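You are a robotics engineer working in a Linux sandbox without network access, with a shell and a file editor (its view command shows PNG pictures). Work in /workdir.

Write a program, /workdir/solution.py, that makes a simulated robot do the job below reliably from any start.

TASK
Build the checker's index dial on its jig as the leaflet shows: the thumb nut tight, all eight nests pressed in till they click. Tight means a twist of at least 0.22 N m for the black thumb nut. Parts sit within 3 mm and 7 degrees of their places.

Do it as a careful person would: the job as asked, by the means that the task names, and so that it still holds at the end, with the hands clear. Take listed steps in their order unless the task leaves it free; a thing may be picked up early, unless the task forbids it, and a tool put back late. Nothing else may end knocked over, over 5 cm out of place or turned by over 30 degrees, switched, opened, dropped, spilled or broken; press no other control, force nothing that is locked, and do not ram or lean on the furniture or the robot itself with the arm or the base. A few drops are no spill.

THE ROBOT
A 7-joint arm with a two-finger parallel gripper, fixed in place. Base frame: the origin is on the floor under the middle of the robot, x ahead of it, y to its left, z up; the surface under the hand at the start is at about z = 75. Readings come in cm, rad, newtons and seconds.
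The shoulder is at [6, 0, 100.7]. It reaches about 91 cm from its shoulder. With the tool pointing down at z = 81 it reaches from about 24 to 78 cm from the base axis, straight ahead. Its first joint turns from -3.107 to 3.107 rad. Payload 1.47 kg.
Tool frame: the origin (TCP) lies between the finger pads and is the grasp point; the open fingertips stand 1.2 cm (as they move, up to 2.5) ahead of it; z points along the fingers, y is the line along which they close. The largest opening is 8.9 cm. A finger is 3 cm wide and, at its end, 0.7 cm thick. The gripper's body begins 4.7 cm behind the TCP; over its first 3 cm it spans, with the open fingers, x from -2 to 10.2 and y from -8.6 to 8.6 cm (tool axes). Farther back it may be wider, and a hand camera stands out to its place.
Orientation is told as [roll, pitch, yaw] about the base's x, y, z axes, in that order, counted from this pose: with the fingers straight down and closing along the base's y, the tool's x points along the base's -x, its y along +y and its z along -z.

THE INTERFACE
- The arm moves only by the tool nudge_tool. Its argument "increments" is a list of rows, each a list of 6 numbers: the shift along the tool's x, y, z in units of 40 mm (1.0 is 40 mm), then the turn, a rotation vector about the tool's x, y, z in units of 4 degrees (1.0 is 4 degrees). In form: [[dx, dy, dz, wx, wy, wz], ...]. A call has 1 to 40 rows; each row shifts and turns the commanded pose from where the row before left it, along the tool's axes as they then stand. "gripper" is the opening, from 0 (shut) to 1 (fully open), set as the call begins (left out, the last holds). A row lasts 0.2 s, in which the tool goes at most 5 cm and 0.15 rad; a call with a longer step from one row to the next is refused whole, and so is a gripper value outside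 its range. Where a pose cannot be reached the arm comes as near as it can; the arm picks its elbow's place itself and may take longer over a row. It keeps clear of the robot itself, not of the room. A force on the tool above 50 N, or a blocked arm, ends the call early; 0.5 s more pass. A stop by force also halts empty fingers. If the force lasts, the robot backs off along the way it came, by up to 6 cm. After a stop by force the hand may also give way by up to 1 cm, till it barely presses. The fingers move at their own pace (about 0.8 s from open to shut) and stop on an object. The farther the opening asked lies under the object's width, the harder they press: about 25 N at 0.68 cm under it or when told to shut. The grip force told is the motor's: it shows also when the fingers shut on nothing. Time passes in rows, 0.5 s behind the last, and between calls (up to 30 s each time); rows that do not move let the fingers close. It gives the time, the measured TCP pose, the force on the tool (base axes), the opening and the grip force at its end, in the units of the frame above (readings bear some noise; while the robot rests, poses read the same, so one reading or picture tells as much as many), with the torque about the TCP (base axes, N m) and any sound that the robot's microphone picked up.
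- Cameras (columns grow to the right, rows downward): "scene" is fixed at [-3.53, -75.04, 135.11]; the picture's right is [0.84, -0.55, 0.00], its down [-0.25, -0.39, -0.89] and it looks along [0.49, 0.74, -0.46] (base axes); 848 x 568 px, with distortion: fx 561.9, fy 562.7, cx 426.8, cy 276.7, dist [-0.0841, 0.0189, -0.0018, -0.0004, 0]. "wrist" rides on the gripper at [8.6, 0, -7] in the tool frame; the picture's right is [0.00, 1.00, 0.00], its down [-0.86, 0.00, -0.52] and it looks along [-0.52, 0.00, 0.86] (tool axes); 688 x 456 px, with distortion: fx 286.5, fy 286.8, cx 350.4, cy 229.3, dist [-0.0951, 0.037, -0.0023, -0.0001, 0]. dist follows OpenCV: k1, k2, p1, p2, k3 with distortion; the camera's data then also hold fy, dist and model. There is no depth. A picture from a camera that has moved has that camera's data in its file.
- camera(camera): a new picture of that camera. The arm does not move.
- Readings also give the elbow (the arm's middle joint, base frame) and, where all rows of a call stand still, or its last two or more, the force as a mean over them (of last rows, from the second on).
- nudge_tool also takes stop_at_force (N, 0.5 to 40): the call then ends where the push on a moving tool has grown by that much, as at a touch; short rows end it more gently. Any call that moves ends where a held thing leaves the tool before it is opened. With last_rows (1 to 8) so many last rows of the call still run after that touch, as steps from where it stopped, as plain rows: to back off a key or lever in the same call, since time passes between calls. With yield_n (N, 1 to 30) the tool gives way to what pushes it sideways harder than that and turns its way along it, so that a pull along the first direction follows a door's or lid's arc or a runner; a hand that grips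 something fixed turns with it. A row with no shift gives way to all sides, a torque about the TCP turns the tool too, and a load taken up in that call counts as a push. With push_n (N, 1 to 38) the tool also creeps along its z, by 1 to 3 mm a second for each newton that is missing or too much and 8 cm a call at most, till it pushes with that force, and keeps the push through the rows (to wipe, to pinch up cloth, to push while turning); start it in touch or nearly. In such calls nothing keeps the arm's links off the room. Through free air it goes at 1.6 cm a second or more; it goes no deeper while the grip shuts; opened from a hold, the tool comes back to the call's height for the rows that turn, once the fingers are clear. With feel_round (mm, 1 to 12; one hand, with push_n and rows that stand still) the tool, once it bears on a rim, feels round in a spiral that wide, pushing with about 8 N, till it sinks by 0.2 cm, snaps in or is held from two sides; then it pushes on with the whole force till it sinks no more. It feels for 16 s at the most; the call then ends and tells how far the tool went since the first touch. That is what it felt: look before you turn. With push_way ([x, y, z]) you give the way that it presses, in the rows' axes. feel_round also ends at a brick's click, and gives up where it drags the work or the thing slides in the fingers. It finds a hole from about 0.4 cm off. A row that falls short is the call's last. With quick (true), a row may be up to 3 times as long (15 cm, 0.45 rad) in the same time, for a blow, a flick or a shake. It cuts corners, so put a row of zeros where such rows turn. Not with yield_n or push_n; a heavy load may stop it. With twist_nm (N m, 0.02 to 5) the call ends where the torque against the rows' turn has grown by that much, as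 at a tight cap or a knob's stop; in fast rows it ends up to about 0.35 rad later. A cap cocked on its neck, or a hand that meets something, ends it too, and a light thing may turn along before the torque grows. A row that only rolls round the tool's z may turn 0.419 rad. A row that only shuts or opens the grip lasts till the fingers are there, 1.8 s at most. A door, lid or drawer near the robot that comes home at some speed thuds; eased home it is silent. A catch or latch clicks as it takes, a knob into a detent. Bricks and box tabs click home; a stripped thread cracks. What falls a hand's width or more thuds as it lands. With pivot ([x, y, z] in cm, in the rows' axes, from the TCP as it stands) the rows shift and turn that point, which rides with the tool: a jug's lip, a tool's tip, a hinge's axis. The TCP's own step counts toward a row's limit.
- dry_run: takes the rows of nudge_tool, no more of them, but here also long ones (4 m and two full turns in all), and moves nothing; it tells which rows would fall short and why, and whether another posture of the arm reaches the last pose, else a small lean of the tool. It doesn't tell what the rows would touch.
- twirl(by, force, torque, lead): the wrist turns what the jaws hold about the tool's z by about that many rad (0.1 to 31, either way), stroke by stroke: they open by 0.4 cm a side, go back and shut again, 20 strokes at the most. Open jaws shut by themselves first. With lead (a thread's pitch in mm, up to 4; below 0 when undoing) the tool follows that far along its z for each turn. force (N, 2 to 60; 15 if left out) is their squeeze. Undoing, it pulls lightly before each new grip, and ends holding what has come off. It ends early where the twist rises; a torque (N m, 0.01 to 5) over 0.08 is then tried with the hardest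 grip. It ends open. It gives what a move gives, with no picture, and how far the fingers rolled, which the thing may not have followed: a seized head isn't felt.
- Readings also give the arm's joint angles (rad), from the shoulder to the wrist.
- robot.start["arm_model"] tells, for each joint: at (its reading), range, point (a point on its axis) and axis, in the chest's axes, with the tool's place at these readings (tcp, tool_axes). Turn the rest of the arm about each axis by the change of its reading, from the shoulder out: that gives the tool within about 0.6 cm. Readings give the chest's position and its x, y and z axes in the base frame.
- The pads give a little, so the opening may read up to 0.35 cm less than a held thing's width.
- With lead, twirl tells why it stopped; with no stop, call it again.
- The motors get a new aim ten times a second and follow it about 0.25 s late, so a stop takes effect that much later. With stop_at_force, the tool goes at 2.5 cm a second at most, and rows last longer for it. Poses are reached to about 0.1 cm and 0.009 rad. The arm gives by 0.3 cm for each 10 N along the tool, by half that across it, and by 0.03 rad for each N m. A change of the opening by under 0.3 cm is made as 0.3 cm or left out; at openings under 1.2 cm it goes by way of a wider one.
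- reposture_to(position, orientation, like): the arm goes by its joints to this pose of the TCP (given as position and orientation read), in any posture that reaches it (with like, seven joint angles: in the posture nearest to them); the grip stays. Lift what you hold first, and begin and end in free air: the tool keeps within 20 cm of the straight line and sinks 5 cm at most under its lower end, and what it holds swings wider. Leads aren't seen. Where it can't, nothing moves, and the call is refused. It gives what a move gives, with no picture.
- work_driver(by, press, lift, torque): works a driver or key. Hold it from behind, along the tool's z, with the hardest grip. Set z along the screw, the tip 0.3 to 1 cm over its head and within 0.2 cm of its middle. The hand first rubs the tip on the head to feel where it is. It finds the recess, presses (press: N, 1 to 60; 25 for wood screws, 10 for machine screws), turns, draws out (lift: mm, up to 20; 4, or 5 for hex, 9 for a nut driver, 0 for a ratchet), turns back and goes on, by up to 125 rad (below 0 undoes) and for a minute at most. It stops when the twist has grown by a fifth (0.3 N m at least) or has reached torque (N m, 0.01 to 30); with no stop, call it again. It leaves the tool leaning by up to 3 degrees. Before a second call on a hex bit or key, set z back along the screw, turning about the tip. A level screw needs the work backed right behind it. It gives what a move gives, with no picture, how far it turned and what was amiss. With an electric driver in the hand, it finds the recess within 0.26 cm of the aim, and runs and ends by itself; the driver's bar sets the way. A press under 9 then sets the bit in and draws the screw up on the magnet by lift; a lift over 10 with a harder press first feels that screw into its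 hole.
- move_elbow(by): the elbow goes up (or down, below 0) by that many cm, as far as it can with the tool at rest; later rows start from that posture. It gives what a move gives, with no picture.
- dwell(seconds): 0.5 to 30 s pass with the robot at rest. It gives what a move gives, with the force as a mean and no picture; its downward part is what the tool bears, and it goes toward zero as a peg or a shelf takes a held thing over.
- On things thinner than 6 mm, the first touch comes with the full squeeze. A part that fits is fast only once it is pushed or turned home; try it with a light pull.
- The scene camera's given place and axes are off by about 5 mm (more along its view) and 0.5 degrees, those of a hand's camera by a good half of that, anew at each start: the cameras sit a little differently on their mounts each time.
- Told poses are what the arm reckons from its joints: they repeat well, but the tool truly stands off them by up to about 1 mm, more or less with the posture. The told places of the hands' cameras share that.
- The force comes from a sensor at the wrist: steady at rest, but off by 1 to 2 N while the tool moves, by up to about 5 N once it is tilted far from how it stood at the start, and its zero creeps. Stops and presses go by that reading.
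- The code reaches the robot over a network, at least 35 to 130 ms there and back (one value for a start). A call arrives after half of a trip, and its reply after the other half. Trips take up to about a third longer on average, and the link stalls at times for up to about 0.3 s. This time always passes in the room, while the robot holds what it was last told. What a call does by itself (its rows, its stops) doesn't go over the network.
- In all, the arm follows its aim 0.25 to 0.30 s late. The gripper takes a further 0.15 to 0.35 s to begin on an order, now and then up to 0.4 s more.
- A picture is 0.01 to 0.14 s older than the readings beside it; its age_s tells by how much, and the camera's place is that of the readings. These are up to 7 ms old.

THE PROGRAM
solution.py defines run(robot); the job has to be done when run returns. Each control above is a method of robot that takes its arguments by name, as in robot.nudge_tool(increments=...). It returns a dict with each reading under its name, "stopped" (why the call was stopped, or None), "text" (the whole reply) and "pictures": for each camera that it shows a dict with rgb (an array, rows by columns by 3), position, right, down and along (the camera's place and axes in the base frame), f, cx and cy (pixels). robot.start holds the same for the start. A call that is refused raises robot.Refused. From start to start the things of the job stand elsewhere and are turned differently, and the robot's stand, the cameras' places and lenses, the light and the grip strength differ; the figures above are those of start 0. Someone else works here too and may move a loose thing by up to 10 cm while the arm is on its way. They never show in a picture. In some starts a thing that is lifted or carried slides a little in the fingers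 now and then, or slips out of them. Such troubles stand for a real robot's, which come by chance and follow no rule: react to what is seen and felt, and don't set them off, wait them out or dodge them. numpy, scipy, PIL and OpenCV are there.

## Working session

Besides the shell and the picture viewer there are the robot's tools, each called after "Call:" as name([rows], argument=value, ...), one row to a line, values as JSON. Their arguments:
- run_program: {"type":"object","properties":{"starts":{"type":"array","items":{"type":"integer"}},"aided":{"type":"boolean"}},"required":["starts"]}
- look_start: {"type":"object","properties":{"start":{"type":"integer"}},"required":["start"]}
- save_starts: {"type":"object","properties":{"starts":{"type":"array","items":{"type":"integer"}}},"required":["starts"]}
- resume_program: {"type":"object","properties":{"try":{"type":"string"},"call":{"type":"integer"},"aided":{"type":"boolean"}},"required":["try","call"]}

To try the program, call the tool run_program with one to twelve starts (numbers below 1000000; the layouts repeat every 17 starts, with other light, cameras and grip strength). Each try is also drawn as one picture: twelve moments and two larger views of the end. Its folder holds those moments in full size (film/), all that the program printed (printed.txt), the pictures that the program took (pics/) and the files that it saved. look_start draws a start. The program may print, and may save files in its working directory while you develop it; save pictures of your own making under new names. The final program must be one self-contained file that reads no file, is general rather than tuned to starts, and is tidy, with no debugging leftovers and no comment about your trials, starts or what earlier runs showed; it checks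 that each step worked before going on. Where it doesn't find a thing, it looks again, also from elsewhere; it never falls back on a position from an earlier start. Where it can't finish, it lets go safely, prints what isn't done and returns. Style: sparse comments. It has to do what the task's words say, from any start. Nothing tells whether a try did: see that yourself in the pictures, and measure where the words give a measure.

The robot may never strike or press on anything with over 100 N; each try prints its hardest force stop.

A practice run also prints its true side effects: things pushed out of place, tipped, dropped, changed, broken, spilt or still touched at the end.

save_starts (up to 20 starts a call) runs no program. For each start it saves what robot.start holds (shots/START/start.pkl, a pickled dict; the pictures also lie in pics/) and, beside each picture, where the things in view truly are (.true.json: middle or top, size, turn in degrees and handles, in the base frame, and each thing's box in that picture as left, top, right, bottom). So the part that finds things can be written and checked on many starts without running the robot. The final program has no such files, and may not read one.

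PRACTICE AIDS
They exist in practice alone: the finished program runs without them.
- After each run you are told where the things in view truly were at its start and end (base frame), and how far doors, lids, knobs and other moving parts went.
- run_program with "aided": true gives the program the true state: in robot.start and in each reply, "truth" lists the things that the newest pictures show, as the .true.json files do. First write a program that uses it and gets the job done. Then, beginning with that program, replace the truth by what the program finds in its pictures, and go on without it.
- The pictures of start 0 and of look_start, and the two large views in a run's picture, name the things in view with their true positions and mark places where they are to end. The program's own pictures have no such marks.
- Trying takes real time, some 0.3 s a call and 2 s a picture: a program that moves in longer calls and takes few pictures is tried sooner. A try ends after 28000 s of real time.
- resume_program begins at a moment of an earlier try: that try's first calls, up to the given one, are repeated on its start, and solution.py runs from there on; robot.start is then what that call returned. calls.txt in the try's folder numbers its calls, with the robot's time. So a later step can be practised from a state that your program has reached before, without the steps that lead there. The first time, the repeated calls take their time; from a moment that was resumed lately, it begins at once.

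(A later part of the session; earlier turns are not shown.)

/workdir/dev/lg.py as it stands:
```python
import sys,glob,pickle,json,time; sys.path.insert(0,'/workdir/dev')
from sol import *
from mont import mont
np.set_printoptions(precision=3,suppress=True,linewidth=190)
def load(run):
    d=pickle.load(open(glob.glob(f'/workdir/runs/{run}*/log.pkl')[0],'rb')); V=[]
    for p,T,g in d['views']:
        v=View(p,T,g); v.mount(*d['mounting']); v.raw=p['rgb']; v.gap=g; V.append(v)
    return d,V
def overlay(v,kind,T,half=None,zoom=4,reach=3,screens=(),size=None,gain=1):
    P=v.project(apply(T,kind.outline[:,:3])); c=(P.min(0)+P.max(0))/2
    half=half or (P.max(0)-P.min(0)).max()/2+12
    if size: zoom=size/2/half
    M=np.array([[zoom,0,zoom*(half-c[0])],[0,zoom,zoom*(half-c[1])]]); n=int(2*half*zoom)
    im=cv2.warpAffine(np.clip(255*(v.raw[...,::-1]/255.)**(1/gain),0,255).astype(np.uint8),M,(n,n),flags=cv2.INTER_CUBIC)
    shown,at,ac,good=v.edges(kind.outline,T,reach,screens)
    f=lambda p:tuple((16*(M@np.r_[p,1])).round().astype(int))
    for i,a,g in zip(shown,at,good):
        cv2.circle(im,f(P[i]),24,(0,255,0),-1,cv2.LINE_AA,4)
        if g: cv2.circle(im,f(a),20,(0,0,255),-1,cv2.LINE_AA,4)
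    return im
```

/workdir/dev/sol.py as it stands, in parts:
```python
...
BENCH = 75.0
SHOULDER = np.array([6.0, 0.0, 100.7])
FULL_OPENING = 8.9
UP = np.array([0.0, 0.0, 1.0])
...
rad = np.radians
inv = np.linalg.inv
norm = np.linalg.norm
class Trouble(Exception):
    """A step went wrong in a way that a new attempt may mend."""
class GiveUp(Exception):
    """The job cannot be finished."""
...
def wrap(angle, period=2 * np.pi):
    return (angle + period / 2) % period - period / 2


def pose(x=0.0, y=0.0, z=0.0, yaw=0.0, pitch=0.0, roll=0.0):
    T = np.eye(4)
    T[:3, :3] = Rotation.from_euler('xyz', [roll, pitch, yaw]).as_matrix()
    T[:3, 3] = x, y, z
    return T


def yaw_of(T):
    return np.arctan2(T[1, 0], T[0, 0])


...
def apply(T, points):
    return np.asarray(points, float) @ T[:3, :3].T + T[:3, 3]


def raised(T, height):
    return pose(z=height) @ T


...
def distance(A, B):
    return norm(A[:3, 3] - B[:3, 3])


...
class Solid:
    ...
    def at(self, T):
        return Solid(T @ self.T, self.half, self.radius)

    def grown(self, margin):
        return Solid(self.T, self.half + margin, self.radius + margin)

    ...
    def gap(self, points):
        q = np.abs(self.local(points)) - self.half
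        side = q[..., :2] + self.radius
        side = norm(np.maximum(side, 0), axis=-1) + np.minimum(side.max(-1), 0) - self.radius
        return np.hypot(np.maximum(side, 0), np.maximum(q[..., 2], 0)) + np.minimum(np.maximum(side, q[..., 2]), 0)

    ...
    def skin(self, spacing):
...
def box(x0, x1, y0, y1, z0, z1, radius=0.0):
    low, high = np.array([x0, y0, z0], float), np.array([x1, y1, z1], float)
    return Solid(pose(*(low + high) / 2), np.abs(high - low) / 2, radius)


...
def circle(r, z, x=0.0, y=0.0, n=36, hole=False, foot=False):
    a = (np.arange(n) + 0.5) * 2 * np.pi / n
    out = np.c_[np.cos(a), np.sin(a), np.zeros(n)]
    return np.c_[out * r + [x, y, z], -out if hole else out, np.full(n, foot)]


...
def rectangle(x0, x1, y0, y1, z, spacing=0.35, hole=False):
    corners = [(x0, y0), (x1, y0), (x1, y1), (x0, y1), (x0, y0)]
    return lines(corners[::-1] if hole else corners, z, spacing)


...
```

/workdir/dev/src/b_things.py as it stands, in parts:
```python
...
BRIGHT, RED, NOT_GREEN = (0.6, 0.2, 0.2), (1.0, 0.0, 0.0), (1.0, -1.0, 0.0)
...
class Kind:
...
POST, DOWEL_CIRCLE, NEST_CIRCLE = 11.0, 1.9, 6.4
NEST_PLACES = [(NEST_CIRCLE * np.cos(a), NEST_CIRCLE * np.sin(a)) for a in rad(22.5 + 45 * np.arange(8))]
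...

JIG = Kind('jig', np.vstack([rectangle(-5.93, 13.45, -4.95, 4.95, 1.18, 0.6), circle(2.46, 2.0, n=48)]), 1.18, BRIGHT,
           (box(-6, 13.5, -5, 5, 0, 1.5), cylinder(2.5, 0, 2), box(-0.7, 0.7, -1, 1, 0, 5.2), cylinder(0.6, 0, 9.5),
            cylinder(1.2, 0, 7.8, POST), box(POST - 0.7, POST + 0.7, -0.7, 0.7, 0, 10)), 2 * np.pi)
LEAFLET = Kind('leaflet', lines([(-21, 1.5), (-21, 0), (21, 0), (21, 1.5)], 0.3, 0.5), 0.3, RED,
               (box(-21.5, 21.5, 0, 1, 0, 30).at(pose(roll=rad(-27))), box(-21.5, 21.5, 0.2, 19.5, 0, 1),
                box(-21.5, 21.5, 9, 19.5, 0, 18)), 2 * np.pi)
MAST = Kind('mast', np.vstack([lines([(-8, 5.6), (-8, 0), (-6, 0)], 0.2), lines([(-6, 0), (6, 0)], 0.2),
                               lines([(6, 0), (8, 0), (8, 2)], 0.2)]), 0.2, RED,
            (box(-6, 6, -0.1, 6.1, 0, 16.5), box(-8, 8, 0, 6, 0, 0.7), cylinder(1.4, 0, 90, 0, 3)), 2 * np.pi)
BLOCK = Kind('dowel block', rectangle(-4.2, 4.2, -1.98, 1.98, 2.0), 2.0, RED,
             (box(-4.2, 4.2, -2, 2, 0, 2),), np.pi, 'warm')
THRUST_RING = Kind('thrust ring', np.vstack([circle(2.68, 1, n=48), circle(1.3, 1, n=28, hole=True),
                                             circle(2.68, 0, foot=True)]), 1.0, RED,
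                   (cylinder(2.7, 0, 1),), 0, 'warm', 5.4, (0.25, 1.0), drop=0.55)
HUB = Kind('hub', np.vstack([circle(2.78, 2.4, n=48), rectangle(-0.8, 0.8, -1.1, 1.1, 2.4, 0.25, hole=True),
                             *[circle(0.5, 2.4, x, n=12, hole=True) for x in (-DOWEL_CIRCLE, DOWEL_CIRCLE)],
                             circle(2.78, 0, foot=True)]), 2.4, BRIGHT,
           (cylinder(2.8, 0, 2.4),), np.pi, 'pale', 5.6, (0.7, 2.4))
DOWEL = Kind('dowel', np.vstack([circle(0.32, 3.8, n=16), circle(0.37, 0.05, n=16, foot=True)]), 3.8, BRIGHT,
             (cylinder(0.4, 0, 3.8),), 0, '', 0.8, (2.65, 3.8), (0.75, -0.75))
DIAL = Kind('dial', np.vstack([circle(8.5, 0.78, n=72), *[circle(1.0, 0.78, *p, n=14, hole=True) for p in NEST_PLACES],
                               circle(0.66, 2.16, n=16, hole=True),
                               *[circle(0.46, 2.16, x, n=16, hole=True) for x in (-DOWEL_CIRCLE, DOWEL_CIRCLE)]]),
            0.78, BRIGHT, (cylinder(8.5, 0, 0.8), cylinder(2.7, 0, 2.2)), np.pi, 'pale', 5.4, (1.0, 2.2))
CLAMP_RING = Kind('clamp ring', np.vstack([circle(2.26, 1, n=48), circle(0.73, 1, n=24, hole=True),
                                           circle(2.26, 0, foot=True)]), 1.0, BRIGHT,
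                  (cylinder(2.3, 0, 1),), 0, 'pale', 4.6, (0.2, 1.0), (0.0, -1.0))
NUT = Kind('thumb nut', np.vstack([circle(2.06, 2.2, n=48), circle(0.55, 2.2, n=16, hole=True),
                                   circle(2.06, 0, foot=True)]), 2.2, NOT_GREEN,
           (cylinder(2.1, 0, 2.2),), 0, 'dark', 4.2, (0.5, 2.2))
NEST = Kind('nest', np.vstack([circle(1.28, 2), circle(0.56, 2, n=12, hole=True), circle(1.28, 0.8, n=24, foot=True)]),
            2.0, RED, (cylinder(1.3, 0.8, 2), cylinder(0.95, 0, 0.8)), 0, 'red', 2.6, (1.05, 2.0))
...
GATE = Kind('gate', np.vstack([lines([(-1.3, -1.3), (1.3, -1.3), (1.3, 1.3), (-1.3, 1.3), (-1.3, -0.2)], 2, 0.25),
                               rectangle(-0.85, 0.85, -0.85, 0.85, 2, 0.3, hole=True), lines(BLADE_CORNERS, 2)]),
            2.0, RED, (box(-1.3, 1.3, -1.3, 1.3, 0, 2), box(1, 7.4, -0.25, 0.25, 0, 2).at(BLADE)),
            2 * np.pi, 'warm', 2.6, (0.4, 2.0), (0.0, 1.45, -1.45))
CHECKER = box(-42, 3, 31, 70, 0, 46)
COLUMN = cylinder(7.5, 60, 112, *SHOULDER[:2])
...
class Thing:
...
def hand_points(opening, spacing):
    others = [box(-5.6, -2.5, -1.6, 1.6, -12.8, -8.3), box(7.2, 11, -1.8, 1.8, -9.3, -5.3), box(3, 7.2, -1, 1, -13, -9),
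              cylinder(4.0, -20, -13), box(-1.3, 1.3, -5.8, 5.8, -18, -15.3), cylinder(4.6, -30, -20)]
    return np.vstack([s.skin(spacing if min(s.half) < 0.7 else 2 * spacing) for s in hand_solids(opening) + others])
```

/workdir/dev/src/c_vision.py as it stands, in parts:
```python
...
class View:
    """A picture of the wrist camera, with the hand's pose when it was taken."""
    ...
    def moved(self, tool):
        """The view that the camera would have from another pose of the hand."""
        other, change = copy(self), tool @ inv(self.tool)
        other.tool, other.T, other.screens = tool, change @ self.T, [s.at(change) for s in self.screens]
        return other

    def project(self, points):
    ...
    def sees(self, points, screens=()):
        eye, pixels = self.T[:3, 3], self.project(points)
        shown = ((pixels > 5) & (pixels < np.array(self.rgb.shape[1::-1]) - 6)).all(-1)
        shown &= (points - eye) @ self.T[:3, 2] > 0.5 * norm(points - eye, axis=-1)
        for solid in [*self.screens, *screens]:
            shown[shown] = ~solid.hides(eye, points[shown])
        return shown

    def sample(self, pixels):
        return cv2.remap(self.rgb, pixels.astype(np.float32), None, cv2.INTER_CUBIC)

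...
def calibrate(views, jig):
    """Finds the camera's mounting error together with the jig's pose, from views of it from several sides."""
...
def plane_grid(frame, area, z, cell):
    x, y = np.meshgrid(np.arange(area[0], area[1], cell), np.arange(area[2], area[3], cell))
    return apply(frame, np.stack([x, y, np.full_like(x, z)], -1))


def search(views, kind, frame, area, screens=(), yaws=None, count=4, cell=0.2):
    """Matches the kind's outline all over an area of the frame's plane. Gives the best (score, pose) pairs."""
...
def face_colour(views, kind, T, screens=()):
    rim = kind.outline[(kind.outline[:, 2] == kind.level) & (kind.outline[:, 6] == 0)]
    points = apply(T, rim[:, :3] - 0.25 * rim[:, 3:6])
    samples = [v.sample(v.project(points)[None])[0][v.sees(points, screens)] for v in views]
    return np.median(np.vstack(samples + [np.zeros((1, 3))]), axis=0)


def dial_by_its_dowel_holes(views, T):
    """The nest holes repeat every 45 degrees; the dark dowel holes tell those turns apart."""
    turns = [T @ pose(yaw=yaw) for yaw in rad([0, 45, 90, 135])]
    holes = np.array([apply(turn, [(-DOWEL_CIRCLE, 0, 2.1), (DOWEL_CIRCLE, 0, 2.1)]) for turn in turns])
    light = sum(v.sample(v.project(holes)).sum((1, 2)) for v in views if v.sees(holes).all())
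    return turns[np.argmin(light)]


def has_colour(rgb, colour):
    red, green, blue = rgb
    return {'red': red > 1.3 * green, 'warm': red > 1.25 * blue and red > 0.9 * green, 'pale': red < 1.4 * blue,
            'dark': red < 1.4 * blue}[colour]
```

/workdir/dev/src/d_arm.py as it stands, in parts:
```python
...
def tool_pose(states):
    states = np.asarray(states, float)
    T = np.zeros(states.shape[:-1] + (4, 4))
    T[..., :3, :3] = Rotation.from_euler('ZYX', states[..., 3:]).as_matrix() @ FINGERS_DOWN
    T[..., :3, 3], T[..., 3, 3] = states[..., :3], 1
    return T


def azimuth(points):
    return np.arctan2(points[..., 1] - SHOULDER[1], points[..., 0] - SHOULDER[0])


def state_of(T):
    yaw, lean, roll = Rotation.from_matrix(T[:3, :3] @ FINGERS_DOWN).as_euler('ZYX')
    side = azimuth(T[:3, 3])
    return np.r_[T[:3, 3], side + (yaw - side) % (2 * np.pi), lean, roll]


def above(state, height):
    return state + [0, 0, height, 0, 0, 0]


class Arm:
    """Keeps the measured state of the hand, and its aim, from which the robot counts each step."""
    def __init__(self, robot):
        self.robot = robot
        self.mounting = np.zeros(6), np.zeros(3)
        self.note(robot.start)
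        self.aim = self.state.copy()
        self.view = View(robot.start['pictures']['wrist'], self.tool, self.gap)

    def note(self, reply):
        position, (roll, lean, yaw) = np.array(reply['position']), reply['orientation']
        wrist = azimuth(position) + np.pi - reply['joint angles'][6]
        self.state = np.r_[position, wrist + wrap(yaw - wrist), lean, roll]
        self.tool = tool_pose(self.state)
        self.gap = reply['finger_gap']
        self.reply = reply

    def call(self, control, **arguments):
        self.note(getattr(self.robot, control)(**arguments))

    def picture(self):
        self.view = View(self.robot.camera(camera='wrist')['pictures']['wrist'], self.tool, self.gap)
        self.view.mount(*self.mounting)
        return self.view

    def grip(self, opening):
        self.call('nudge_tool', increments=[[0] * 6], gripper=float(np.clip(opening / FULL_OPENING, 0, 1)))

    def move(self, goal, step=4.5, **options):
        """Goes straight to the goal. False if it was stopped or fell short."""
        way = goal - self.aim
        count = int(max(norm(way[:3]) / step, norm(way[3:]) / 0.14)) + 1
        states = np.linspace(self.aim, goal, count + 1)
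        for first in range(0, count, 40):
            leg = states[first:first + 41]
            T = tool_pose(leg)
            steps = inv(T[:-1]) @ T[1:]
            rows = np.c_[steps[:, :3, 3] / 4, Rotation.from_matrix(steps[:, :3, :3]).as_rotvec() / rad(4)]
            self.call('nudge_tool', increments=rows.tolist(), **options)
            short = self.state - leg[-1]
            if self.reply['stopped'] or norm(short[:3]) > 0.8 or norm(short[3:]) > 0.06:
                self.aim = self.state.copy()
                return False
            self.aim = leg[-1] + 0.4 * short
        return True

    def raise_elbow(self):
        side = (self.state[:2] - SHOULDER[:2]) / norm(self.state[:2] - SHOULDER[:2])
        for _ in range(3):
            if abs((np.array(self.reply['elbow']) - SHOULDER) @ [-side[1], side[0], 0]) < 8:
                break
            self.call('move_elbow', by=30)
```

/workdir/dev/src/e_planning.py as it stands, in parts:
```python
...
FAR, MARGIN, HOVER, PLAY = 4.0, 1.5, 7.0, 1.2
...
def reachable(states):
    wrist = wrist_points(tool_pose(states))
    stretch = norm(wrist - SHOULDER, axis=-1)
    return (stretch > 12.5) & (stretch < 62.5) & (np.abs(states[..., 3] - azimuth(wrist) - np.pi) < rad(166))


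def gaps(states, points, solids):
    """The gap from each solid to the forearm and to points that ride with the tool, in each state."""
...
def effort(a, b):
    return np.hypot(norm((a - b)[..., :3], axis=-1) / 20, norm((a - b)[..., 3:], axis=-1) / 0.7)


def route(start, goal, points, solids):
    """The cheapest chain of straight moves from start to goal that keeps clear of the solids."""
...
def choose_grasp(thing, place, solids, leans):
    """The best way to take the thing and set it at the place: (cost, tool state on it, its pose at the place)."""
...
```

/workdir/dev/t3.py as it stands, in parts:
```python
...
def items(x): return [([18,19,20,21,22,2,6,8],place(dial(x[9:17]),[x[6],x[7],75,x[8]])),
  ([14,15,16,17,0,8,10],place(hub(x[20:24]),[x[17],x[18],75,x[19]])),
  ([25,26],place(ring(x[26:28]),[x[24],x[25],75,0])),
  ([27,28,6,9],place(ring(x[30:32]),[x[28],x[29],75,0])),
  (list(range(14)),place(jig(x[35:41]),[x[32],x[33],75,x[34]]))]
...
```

View /workdir/dev/m1.png

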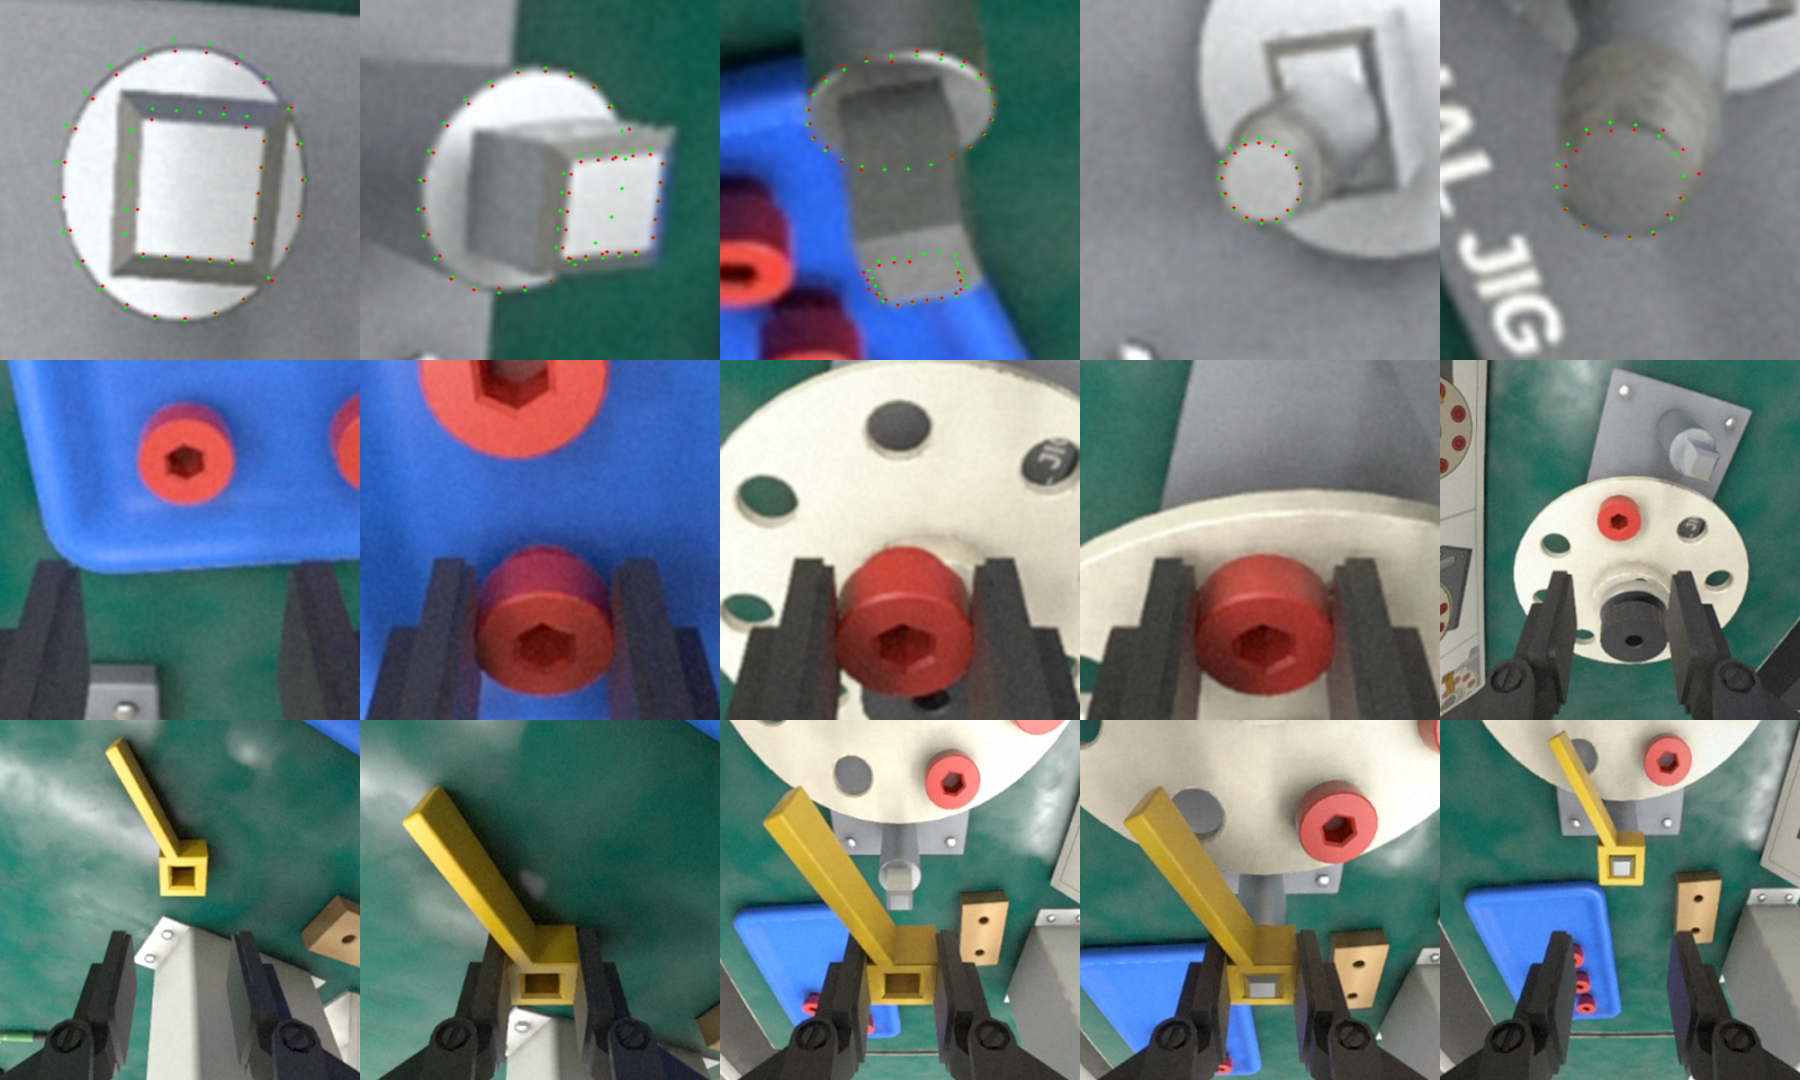

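```bash
cd /workdir && python - <<'E'
p='/workdir/dev/src/b_things.py'; s=open(p).read()
s=s.replace('''JIG = Kind('jig', np.vstack([rectangle(-5.93, 13.45, -4.95, 4.95, 1.18, 0.6), circle(2.46, 2.0, n=48)]), 1.18, BRIGHT,''',
'''JIG = Kind('jig', np.vstack([rectangle(-5.93, 13.45, -4.95, 4.95, 1.18, 0.6), circle(2.46, 2.0, n=48),
                             circle(1.16, 7.77, POST, n=24), rectangle(POST - 0.5, POST + 0.5, -0.5, 0.5, 10, 0.25),
                             circle(0.4, 9.5, n=12)]), 1.18, BRIGHT,''')
open(p,'w').write(s)
p='/workdir/dev/src/d_arm.py'; s=open(p).read()
s=s.replace('''        self.note(robot.start)
''','''        self.sounds = ''
        self.note(robot.start)
''').replace('''        self.reply = reply
''','''        self.sounds += str(reply.get('heard') or '')
        self.reply = reply
''')
s=s.replace('''    def raise_elbow(self):''','''    def feel_for_hole(self, push):
        down = (-UP @ self.tool[:3, :3]).tolist()
        self.call('nudge_tool', increments=[[0] * 6] * 3, push_n=push, push_way=down, feel_round=4)
        self.aim = self.state.copy()

    def raise_elbow(self):''')
s=s.replace('''            if self.reply['stopped'] or norm(short[:3]) > 0.8 or norm(short[3:]) > 0.06:
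                self.aim = self.state.copy()
                return False
''','''            if self.reply['stopped'] or norm(short[:3]) > 0.8 or norm(short[3:]) > 0.06:
                on_line = "row's line" in (self.reply['stopped'] or '')
                along = (self.state - leg[0])[:3] @ way[:3] / (way[:3] @ way[:3] + 1e-9)
                self.aim = leg[0] + along * way if on_line else self.state.copy()
                return False
''')
open(p,'w').write(s)
p='/workdir/dev/src/e_planning.py'; s=open(p).read()
s=s.replace("(stretch < 62.5)","(stretch < 62.8)")
open(p,'w').write(s)
E
cat > dev/src/f_station.py <<'E'
# ---------------------------------------------------------------- the station

BENCH_AREA = (-47, 51, -22, 30)


class Station:
    """Knows what stands where on the bench, and moves the hand clear of it."""

    def __init__(self, arm):
        self.arm = arm
        self.random = np.random.default_rng(0)
        self.jig = None
        self.fixed, self.loose = [], []
        self.held = None            # its pose is counted from the tool

    def solids(self, but=None):
        things = [thing for thing in self.fixed + self.loose if thing is not but]
        return [COLUMN, CHECKER.at(self.jig)] + [solid for thing in things for solid in thing.solids()]

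    def screens(self):
        return [s for thing in self.fixed for s in thing.solids() if s.T[2, 3] + s.half[2] > BENCH + 9]

    def riding_points(self):
        load = [solid.skin(1.5) for solid in self.held.solids()] if self.held else []
        return np.vstack([hand_points(round(self.arm.gap, 1), 1.5), *load])

    def travel(self, goal, margin=0.0):
        solids = [solid if solid is COLUMN else solid.grown(margin) for solid in self.solids()]
        solids.append(box(-100, 100, -100, 100, 0, BENCH + 3))
        for state in route(self.arm.aim, goal, self.riding_points(), solids):
            if not self.arm.move(state, 3.5 if self.held else 4.5):
                raise Trouble('the hand was held up on its way')
            self.arm.raise_elbow()

    def look(self, target, reach, worth, margin=0.0):
        """Takes a picture of the target from the place whose view is worth the most, if there is one."""
        lens = apply(inv(self.arm.view.tool), self.arm.view.T[:3, 3])
        states = []
        for turn, lean, ahead, aside in product(rad(np.arange(20, 341, 40)), rad([0, -15, 15, 30]),
                                                (0.2, 0.5), (0, -0.5, 0.5)):
            state = np.r_[0, 0, 0, azimuth(target) + turn, lean, 0]
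            ray = np.array([-ahead, aside, 1])
            state[:3] = target - apply(tool_pose(state), lens + reach * ray / norm(ray))
            states.append(state)
        states = np.array(states)
        room = gaps(states, self.riding_points(), self.solids()).min(1)
        states = states[reachable(states) & (states[:, 2] > BENCH + 9) & (room > MARGIN + 0.5 + margin)]
        scores = np.array([worth(self.arm.view.moved(tool_pose(state))) for state in states])
        if not np.any(scores > 0):
            return None
        scores = scores / scores.max() - 0.04 * effort(states, self.arm.aim) - 0.2 * np.abs(states[:, 4])
        self.travel(states[np.argmax(scores)], margin)
        return self.arm.picture()

    def sweep(self, radius, height):
        """Pictures from an arc close to the robot, where nothing on the bench is in the way."""
        arm, views = self.arm, []
        sides = rad([-50, -10, 30, 70])[::1 if azimuth(arm.state) < rad(10) else -1]
        turn = rad(25 if arm.state[3] - azimuth(arm.state) < np.pi else 335)
        for side in (azimuth(arm.state), *sides):
            arm.move(np.r_[SHOULDER[0] + radius * np.cos(side), radius * np.sin(side), BENCH + height, side + turn, 0, 0])
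            arm.raise_elbow()
            if side in sides:
                views.append(arm.picture())
        return views

    def find_jig(self):
        """Finds the jig and what stands by it, and calibrates the camera on it. Gives the pictures taken."""
        views = []
        for radius, height in ((30, 35), (33, 43), (27, 29)):
            views += self.sweep(radius, height)
            score, self.jig = search(views, JIG, pose(z=BENCH), (10, 80, -60, 70), cell=0.35, count=1)[0]
            if score < 0.5:
                continue
            self.find_furniture(views)
            close = self.circle_jig()
            self.arm.mounting, self.jig, share = calibrate(close, self.jig)
            for view in views:
                view.mount(*self.arm.mounting)
            if share > 0.6:
                self.find_furniture(views + close)
                return views + close
        raise GiveUp('the jig was not found')

    def circle_jig(self):
        middle, outline = apply(self.jig, [4.5, 0, 1.2]), apply(self.jig, JIG.outline[:, :3])
        stations = [(20, 30), (100, 22), (180, 24), (260, 22), (340, 24)]
        views = []
        for turn, reach in stations[::1 if self.arm.state[3] - azimuth(self.arm.state) < np.pi else -1]:
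            def worth(view):
                return view.sees(outline).mean() * np.exp(-abs(state_of(view.tool)[3] - azimuth(middle) - rad(turn)))
            views.append(self.look(middle, reach, worth, margin=1.5))
        return [view for view in views if view]

    def find_furniture(self, views):
        _, leaflet = search(views, LEAFLET, self.jig, (-45, 20, 0, 26), yaws=rad(np.arange(-8, 8.1)), count=1)[0]
        _, mast = search(views, MAST, self.jig, (12, 45, 5, 28), yaws=[0], count=1)[0]
        self.fixed[:3] = Thing(JIG, self.jig), Thing(LEAFLET, leaflet), Thing(MAST, mast)

    def survey(self, wanted, views=()):
        """Looks over the whole bench, from other places each time, and lists the loose things."""
        self.arm.grip(FULL_OPENING)
        views, screens = list(views), self.screens()
        unseen = plane_grid(self.jig, (-44, 47, -17, 25), 1.0, 3.0).reshape(-1, 3)
        unseen = unseen[np.min([s.gap(unseen) for thing in self.fixed for s in thing.solids()], axis=0) > 1.5]
        unseen = unseen[norm(unseen - SHOULDER, axis=1) < 90]

        def shown(view):
            sight = view.T[:3, 3] - unseen
            return view.sees(unseen, screens) & (norm(sight, axis=1) < np.minimum(46, sight[:, 2] / 0.78))
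        for view in views:
            unseen = unseen[~shown(view)]
        while len(unseen):
            near = norm(unseen[:, None] - unseen, axis=2) < 16
            near = near[np.argmax(near.sum(1) * np.exp(-norm(unseen - self.arm.state[:3], axis=1) / 60))]
            view = self.look(unseen[near].mean(0), self.random.uniform(30, 38), lambda v: shown(v).sum() - 2)
            views += [view] if view else []
            unseen = unseen[~(shown(view) | (not shown(view).any()) & near if view else near)]
        self.loose = []
        for kind, count in wanted.items():
            self.loose += self.identify(views, kind, count)

    def identify(self, views, kind, count):
        if kind is DOWEL:
            blocks = [thing for thing in self.loose if thing.kind is BLOCK]
            return [Thing(DOWEL, T) for block in blocks for T in dowels_in_block(views, block.T)][:count]
        known = [solid for thing in self.fixed + self.loose for solid in thing.solids()]
        frame, found = raised(self.jig, 0.3 if kind is NEST else 0), []
        for score, T in search(views, kind, frame, BENCH_AREA, [s.grown(0.3) for s in known], count=count + 3):
            T, share = fit(views, kind, T, (0.5, 0.5, 0, 0, 0, 0.1 * bool(kind.period)), (3, 2), known)
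            if score > 0.3 and share > 0.5 and has_colour(face_colour(views, kind, T, known), kind.colour):
                found.append((score * share, dial_by_its_dowel_holes(views, T) if kind is DIAL else T))
        return [Thing(kind, T) for _, T in sorted(found, key=lambda hit: -hit[0])[:count]]


E
rm dev/src/f_job.py
cat > dev/src/g_job.py <<'E'
# ---------------------------------------------------------------- the job

@dataclass
class Step:
    title: str
    kind: Kind
    place: np.ndarray           # in the jig's frame
    entry: float                # how far over its place the part may first touch


STEPS = [Step('thrust ring on the spindle', THRUST_RING, pose(z=2.0), 7.5),
         Step('hub on the key', HUB, pose(z=3.0), 6.5),
         *[Step(f'dowel {n} in the hub', DOWEL, pose(x, 0, 3.0), 2.4)
           for n, x in ((1, -DOWEL_CIRCLE), (2, DOWEL_CIRCLE))],
         Step('dial on the dowels', DIAL, pose(z=5.4), 4.1),
         Step('clamp ring on the dial', CLAMP_RING, pose(z=7.6), 1.9),
         Step('thumb nut tight', NUT, pose(z=8.6), 0.9),
         *[Step(f'nest {n} clicked in', NEST, pose(*NEST_PLACES[k], 5.4), 0.8) for n, k in enumerate(range(8), 1)],
         Step('gate on the post', GATE, pose(POST, 0, 7.8), 2.2)]
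LEANS = rad([0, -8, 8, -16, 16, -24, 24, 32, 40])
CARRY = BENCH + 13
NUT_TORQUE, THREAD_LEAD = 0.3, 1.5


class Job(Station):
    def __init__(self, robot):
        super().__init__(Arm(robot))
        self.left = list(STEPS)
        self.origin = None          # where the held thing came from

    def run(self):
        views = self.find_jig()
        self.survey(self.wanted(), views)
        while self.left:
            step = self.left[0]
            for _ in range(6):
                try:
                    self.mount(step)
                    break
                except Trouble as trouble:
                    print(f'{step.title}: {trouble}')
                    self.put_back()
                    self.survey(self.wanted())
            else:
                raise GiveUp(f'{step.title} failed again and again')
            self.left.pop(0)

    def wanted(self):
        kinds = [step.kind for step in self.left] + [BLOCK]
        order = DIAL, HUB, THRUST_RING, GATE, BLOCK, DOWEL, NEST, CLAMP_RING, NUT
        return {kind: kinds.count(kind) for kind in order if kind in kinds}

    def place_of(self, step):
        if step.kind is NEST:
            dial = next(thing.T for thing in self.fixed if thing.kind is DIAL)
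            return self.jig @ pose(yaw=wrap(yaw_of(inv(self.jig) @ dial), np.pi)) @ step.place
        return self.jig @ step.place

    def mount(self, step):
        things = [thing for thing in self.loose if thing.kind is step.kind]
        if not things:
            raise Trouble('the part is not in sight')
        thing = min(things, key=lambda thing: distance(thing.T, self.jig))
        place = self.take(thing, self.place_of(step))
        if step.kind is NUT:
            self.screw_on(place)
        else:
            self.insert(place, step.entry)
        if step.kind is NEST:
            self.click_in(place)
        self.release()
        self.confirm(step.kind, place)

    # -- taking

    def take(self, thing, place):
        """Picks the thing up in a grip that suits the place. Gives the pose that it is to have there."""
        leans = {NUT: LEANS[:1], DOWEL: LEANS}.get(thing.kind, LEANS[:7])
        cost, state, target = choose_grasp(thing, place, self.solids(but=thing), leans)
        if np.isinf(cost):
            self.bring_closer(thing, place)
            cost, state, target = choose_grasp(thing, place, self.solids(but=thing), leans)
        if np.isinf(cost):
            raise Trouble('there is no room for the hand')
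        self.pick(thing, state)
        return target

    def bring_closer(self, thing, place):
        """Moves a thing that is too far off or awkwardly turned to a free spot on the bench."""
        solids = self.solids(but=thing)
        spots = plane_grid(self.jig, (-38, 42, -15, 7), 0, 2.0).reshape(-1, 3)
        room = np.min([solid.gap(spots + 0.5 * UP) for solid in solids], axis=0) - norm(thing.kind.outline[:, :2], axis=1).max()
        stretch = norm((spots - SHOULDER)[:, :2], axis=1)
        scores = np.minimum(room, 4) - 0.02 * norm(spots - thing.T[:3, 3], axis=1) - 0.5 * np.maximum(np.abs(stretch - 45) - 15, 0)
        for k, yaw in product(np.argsort(-scores)[:40:4], rad([0, 90, 180, 270])):
            cost, state, spot = choose_grasp(thing, pose(*spots[k], yaw_of(self.jig) + yaw), solids, LEANS)
            if room[k] > 1 and cost < np.inf and choose_grasp(Thing(thing.kind, spot), place, solids, [0])[0] < np.inf:
                self.pick(thing, state)
                self.set_down(spot)
                thing.T = self.loose.pop().T
                self.loose.append(thing)
                return

    def pick(self, thing, state):
        arm, kind = self.arm, thing.kind
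        grasp = inv(thing.T) @ tool_pose(state)
        arm.grip(kind.width + PLAY)
        self.travel(above(state, HOVER))
        self.sight(thing)
        state = state_of(thing.T @ grasp)
        if not (arm.move(above(state, 4.5)) and arm.move(state, 0.3, stop_at_force=5)):
            raise Trouble('the fingers met something')
        arm.grip(kind.width - 0.8)
        T, share = fit([arm.picture()], kind, thing.T, (0.15, 0.15, 0, 0, 0, 0.05 * bool(kind.period)), (6, 3, 2))
        if abs(arm.gap - kind.width) > 0.4 or share < 0.4:
            raise Trouble('the fingers did not close on the part')
        self.loose.remove(thing)
        self.held, self.origin = Thing(kind, inv(arm.tool) @ T), T
        self.held.T[1, 3] = 0
        if not (arm.move(above(arm.aim, 2.5), 0.5) and arm.move(above(state, HOVER), 2)):
            raise Trouble('the part could not be lifted')

    def sight(self, thing):
        """Takes a close picture of the thing and corrects its pose."""
        views, screens = [self.arm.picture()], self.screens()
        base = thing
        if thing.kind is DOWEL:
            base = next(other for other in self.loose if other.kind is BLOCK)
        kind, half = base.kind, norm(base.kind.outline[:, :2], axis=1).max() + 1.5
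        yaws = rad([-6, 0, 6] if kind.period else [0])
        guesses = [base.T, search(views, kind, base.T, (-half, half, -half, half), screens, yaws, 1, 0.1)[0][1]]
        spread = 0.4, 0.4, 0, 0, 0, 0.08 * bool(kind.period)
        T, share = max((fit(views, kind, guess, spread, (6, 4, 3, 2), screens) for guess in guesses), key=lambda f: f[1])
        if share < 0.55 or kind is DIAL and abs(yaw_of(inv(T) @ dial_by_its_dowel_holes(views, T))) > 0.1:
            raise Trouble('the part is not where it was')
        thing.T, base.T = T @ inv(base.T) @ thing.T, T

    def check_grip(self):
        """Looks at the held thing and follows it if it has slid in the fingers."""
        arm, kind = self.arm, self.held.kind
        if arm.gap < kind.width - 0.5:
            raise Trouble('the part slipped out of the fingers')
        view, believed = arm.picture(), arm.tool @ self.held.T
        spread = 0.2, 0.05, 0.2, 0.01, 0.06, 0.05 * bool(kind.period)
        T, share = fit([view], kind, believed, spread, (10, 6, 4, 3, 2), axes=arm.tool[:3, :3])
        outline = kind.outline[:, :3]
        shift = norm(view.project(apply(T, outline)) - view.project(apply(believed, outline)), axis=1)
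        if share > 0.4 and np.percentile(shift, 70) > 2.5:
            self.held.T = inv(arm.tool) @ T
            self.held.T[1, 3] = 0

    # -- setting

    def goal_for(self, place):
        return state_of(place @ inv(self.held.T))

    def hover(self, place):
        self.travel(above(self.goal_for(place), max(CARRY - place[2, 3], HOVER)))
        self.check_grip()
        return self.goal_for(place)

    def insert(self, place, entry):
        """Lowers the held thing to the place, and feels for the way in wherever it catches."""
        arm, drop = self.arm, self.held.kind.drop
        for _ in range(3):
            goal = self.hover(place)
            arm.move(above(goal, entry + 0.6), 2)
            for _ in range(3):
                height = arm.state[2] - goal[2]
                arm.move(np.r_[arm.aim[:2], goal[2] + (drop or -0.3), arm.aim[3:]], 0.1, stop_at_force=6)
                if arm.state[2] - goal[2] > drop + 0.2 and self.holding():
                    arm.feel_for_hole(14)
                if arm.state[2] - goal[2] < drop + 0.2 and self.holding():
                    return
                if arm.state[2] - goal[2] > height - 0.3 or not self.holding():
                    break
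            self.draw_out()
        raise Trouble('the part does not go in')

    def holding(self):
        return self.held is not None and self.arm.gap > self.held.kind.width - 0.5

    def draw_out(self):
        """Raises the hand straight up, clear of the spindle."""
        arm = self.arm
        lowest = apply(arm.tool, self.riding_points())[:, 2].min()
        if lowest < CARRY - 1:
            arm.move(above(arm.aim, 3), 0.5)
            arm.move(above(arm.aim, max(CARRY - lowest - 3, 0)), 1.5)

    def click_in(self, place):
        arm = self.arm
        for force in (24, 32):
            if 'snap' not in arm.sounds:
                arm.move(above(arm.aim, -1.3), 0.06, stop_at_force=force)
        if 'snap' not in arm.sounds:
            raise Trouble('the nest did not click')

    def screw_on(self, place):
        arm = self.arm
        goal = self.hover(place)
        arm.move(above(goal, 1.5), 2)
        arm.move(above(goal, 0.3), 0.06, stop_at_force=4)
        self.held = None
        tight = 0
        for _ in range(8):
            arm.call('twirl', by=12, force=15, torque=NUT_TORQUE, lead=THREAD_LEAD)
            arm.aim = arm.state.copy()
            tight += 'torque asked' in (arm.reply['stopped'] or '')
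            if tight == 2:
                return
        raise Trouble('the nut does not come tight')

    def release(self):
        if self.held:
            self.arm.grip(self.held.kind.width + PLAY)
        self.held, self.arm.sounds = None, ''
        self.arm.move(above(self.arm.aim, 3), 1)
        self.arm.move(above(self.arm.aim, 5))

    def set_down(self, spot):
        kind = self.held.kind
        goal = self.hover(spot)
        self.arm.move(above(goal, 2.5), 2)
        self.arm.move(above(goal, -0.4), 0.12, stop_at_force=4)
        self.loose.append(Thing(kind, pose(*(self.arm.tool @ self.held.T)[:2, 3], spot[2, 3], yaw_of(spot))))
        self.release()

    def put_back(self):
        """Frees the hand: what it holds goes back to where it came from."""
        if self.holding():
            self.draw_out()
            self.set_down(self.origin)
        else:
            self.held = None
            self.arm.grip(min(self.arm.gap + PLAY, FULL_OPENING))
            self.draw_out()

    def confirm(self, kind, place):
        """Checks in a picture that the part sits at its place."""
        points = apply(place, kind.outline[kind.outline[:, 6] == 0, :3])
        screens = [s.grown(-0.05) for s in self.screens()]
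        view = self.arm.picture()
        if view.sees(points, screens).mean() < 0.6:
            view = self.look(points.mean(0), 20, lambda v: v.sees(points, screens).mean()) or view
        T, share = fit([view], kind, place, (0.03, 0.03, 0.3, 0, 0, 0.03 * bool(kind.period)), (5, 3, 2), screens)
        self.fixed.append(Thing(kind, place))
        if kind is NUT:
            dial = next(thing for thing in self.fixed if thing.kind is DIAL)
            dial.T, _ = fit([view], DIAL, dial.T, (0.1, 0.1, 0, 0, 0, 0.04), (6, 3, 2), screens)


def run(robot):
    job = Job(robot)
    try:
        job.run()
    except (GiveUp, Trouble, robot.Refused) as reason:
        print(f'Stopping: {reason}')
        job.put_back()
        print('Not done: ' + '; '.join(step.title for step in job.left))
    else:
        print('The index dial is built.')
E
python - <<'E'
p='/workdir/dev/src/c_vision.py'; s=open(p).read()
s=s.replace('''def has_colour(''','''def dowels_in_block(views, block):
    """The poses of the dowels that stand in the block. An empty hole shows dark."""
    spots = apply(block, [(-2.2, 0, 2), (2.2, 0, 2), (0, 0, 2)])
    light = sum(v.sample(v.project(spots)[None])[0].sum(1) / norm(spots - v.T[:3, 3], axis=1) ** 4
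                for v in views if v.sees(spots).all()) + np.zeros(3)
    return [block @ pose(x, 0, 0.5) for x, here in zip((-2.2, 2.2), light) if here > 0.55 * light[2]]


def has_colour(''')
open(p,'w').write(s)
E
cat > dev/hook.py <<'E'


# ---- dev hook
import pickle as _pk, time as _time, sys as _sys
np.set_printoptions(precision=2, suppress=True, linewidth=190)
LOG, FITS, OUT = [], [], open('trace.txt', 'w', buffering=1)
def tr(*a): print(*a, file=OUT)
_vinit = View.__init__
def _vi(self, picture, tool, opening):
    _vinit(self, picture, tool, opening); self.n = len(LOG); LOG.append((dict(picture), tool.copy(), opening))
View.__init__ = _vi
def _save(job):
    small = [({k: (cv2.imencode('.png', v)[1] if k == 'rgb' else v) for k, v in p.items()}, T, g) for p, T, g in LOG]
    _pk.dump(dict(views=small, mounting=job.arm.mounting, jig=job.jig, fixed=[(t.kind.name, t.T) for t in job.fixed], fits=FITS), open('log.pkl', 'wb'))
_fit = fit
def fit(views, kind, guess, spread, *a, **k):
    T, share = _fit(views, kind, guess, spread, *a, **k)
    who = _sys._getframe(1).f_code.co_name
    if who == '<genexpr>': who = _sys._getframe(2).f_code.co_name
    FITS.append((who, [v.n for v in views], kind.name, guess, T, share))
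    ax = k.get('axes', np.eye(3))
    if who != 'identify': tr(f'   fit {who} #{views[-1].n} {kind.name} {share:.2f}', (T[:3, 3] - guess[:3, 3]) @ ax, np.degrees(Rotation.from_matrix(T[:3, :3] @ guess[:3, :3].T).as_rotvec() @ ax).round(1))
    return T, share
_note = Arm.note
def _n(self, reply):
    _note(self, reply)
    if reply.get('heard') or (reply['stopped'] and 'changed by as much' not in reply['stopped']): tr('   !', reply['t'], reply.get('heard'), (reply['stopped'] or '')[:110], reply.get('the tool went since the first touch', ''), reply.get('fingers rolled', ''), 'gap', self.gap)
Arm.note = _n
def _wrap(cls, name, before=None, after=None):
    f = getattr(cls, name)
    def g(self, *a, **k):
        if before: before(self, *a)
        r = f(self, *a, **k)
        if after: after(self, r, *a)
        return r
    setattr(cls, name, g)
def truth(job, *names):
    for t in job.arm.robot.camera(camera='scene').get('truth') or []:
        if any(n in t['name'] for n in names): yield t
def _rel(job): return (inv(job.jig) @ job.arm.tool @ job.held.T)[:3, 3] if job.held else None
JOB = []
_wrap(Job, '__init__', after=lambda j, r, *a: JOB.append(j))
_wrap(Job, 'mount', before=lambda j, s: (tr(f'== {s.title} t={j.arm.reply["t"]}'), snap(j, f'{len(STEPS) - len(j.left)}_{j.arm.reply["t"]:.0f}')))
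_wrap(Job, 'pick', before=lambda j, t, s: tr('  pick', (inv(j.jig) @ t.T)[:3, 3], 'turn', np.degrees([s[3] - azimuth(s), s[4]]).round()), after=lambda j, r, *a: tr('  held', j.held.T[:3, 3], j.arm.gap))
_wrap(Arm, 'feel_for_hole', before=lambda a, p: tr('  caught', _rel(JOB[0])), after=lambda a, r, p: tr('  felt', _rel(JOB[0])))
_wrap(Job, 'release', before=lambda j: tr('  release', _rel(j), j.arm.reply['ft_force']))
_wrap(Job, 'put_back', before=lambda j: tr('  PUT BACK', j.arm.reply['t'], _rel(j), j.arm.gap))
_wrap(Job, 'bring_closer', before=lambda j, *a: tr('  BRING CLOSER'))
_wrap(Station, 'find_jig', after=lambda j, r: tr('jig', j.jig[:2, 3], np.degrees(yaw_of(j.jig)).round(1), j.arm.mounting[0] * [1, 1, 1, 57, 57, 57], [(inv(j.jig) @ t.T)[:2, 3] for t in j.fixed[1:3]]))
_wrap(Station, 'survey', after=lambda j, r, *a: tr('survey', len(LOG), [(t.kind.name[:5], *map(float, t.T[:2, 3].round(1))) for t in j.loose]))
_KINDS = {k.name: k for k in list(globals().values()) if isinstance(k, Kind)}
class _P(_pk.Pickler):
    def persistent_id(self, o):
        if isinstance(o, Kind): return ('kind', o.name)
        if isinstance(o, Step): return ('step', o.title)
        if type(o).__name__ == 'Robot': return ('robot',)
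        if isinstance(o, np.ndarray) and o.ndim == 3 and o.size > 1e5: return ('img', o.shape)
def snap(job, tag):
    m = type(_sys)('solmod'); m.__dict__.update(globals()); _sys.modules[Job.__module__] = m
    with open(f'snap_{tag}.pkl', 'wb') as f: _P(f).dump(job)
def unsnap(robot, run, tag):
    class U(_pk.Unpickler):
        def persistent_load(self, p):
            return {'kind': lambda: _KINDS[p[1]], 'robot': lambda: robot, 'img': lambda: np.zeros(p[1], np.float32), 'step': lambda: next(s for s in STEPS if s.title == p[1])}[p[0]]()
        def find_class(self, mod, name): return globals()[name] if name in ('Thing', 'Job', 'Arm', 'View', 'Solid') else super().find_class(mod, name)
    job = U(open(__import__('glob').glob(f'/workdir/runs/{run}*/snap_{tag}*.pkl')[0], 'rb')).load(); JOB.append(job)
    return job
_run = run
def run(robot):
    try: _run(robot)
    finally: _save(JOB[0])
E
python - <<'E'
p='/workdir/dev/lg.py'; s=open(p).read()
s=s.replace("        v=View(p,T,g);","        if p['rgb'].ndim<3: p['rgb']=cv2.imdecode(p['rgb'],1)\n        v=View(p,T,g);")
open(p,'w').write(s)
E
dev/build.sh dev; df -h /workdir | tail -1; du -sh runs
```

```text
/dev/vda        252G  2.1G   80G   3% /
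614M	runs
```

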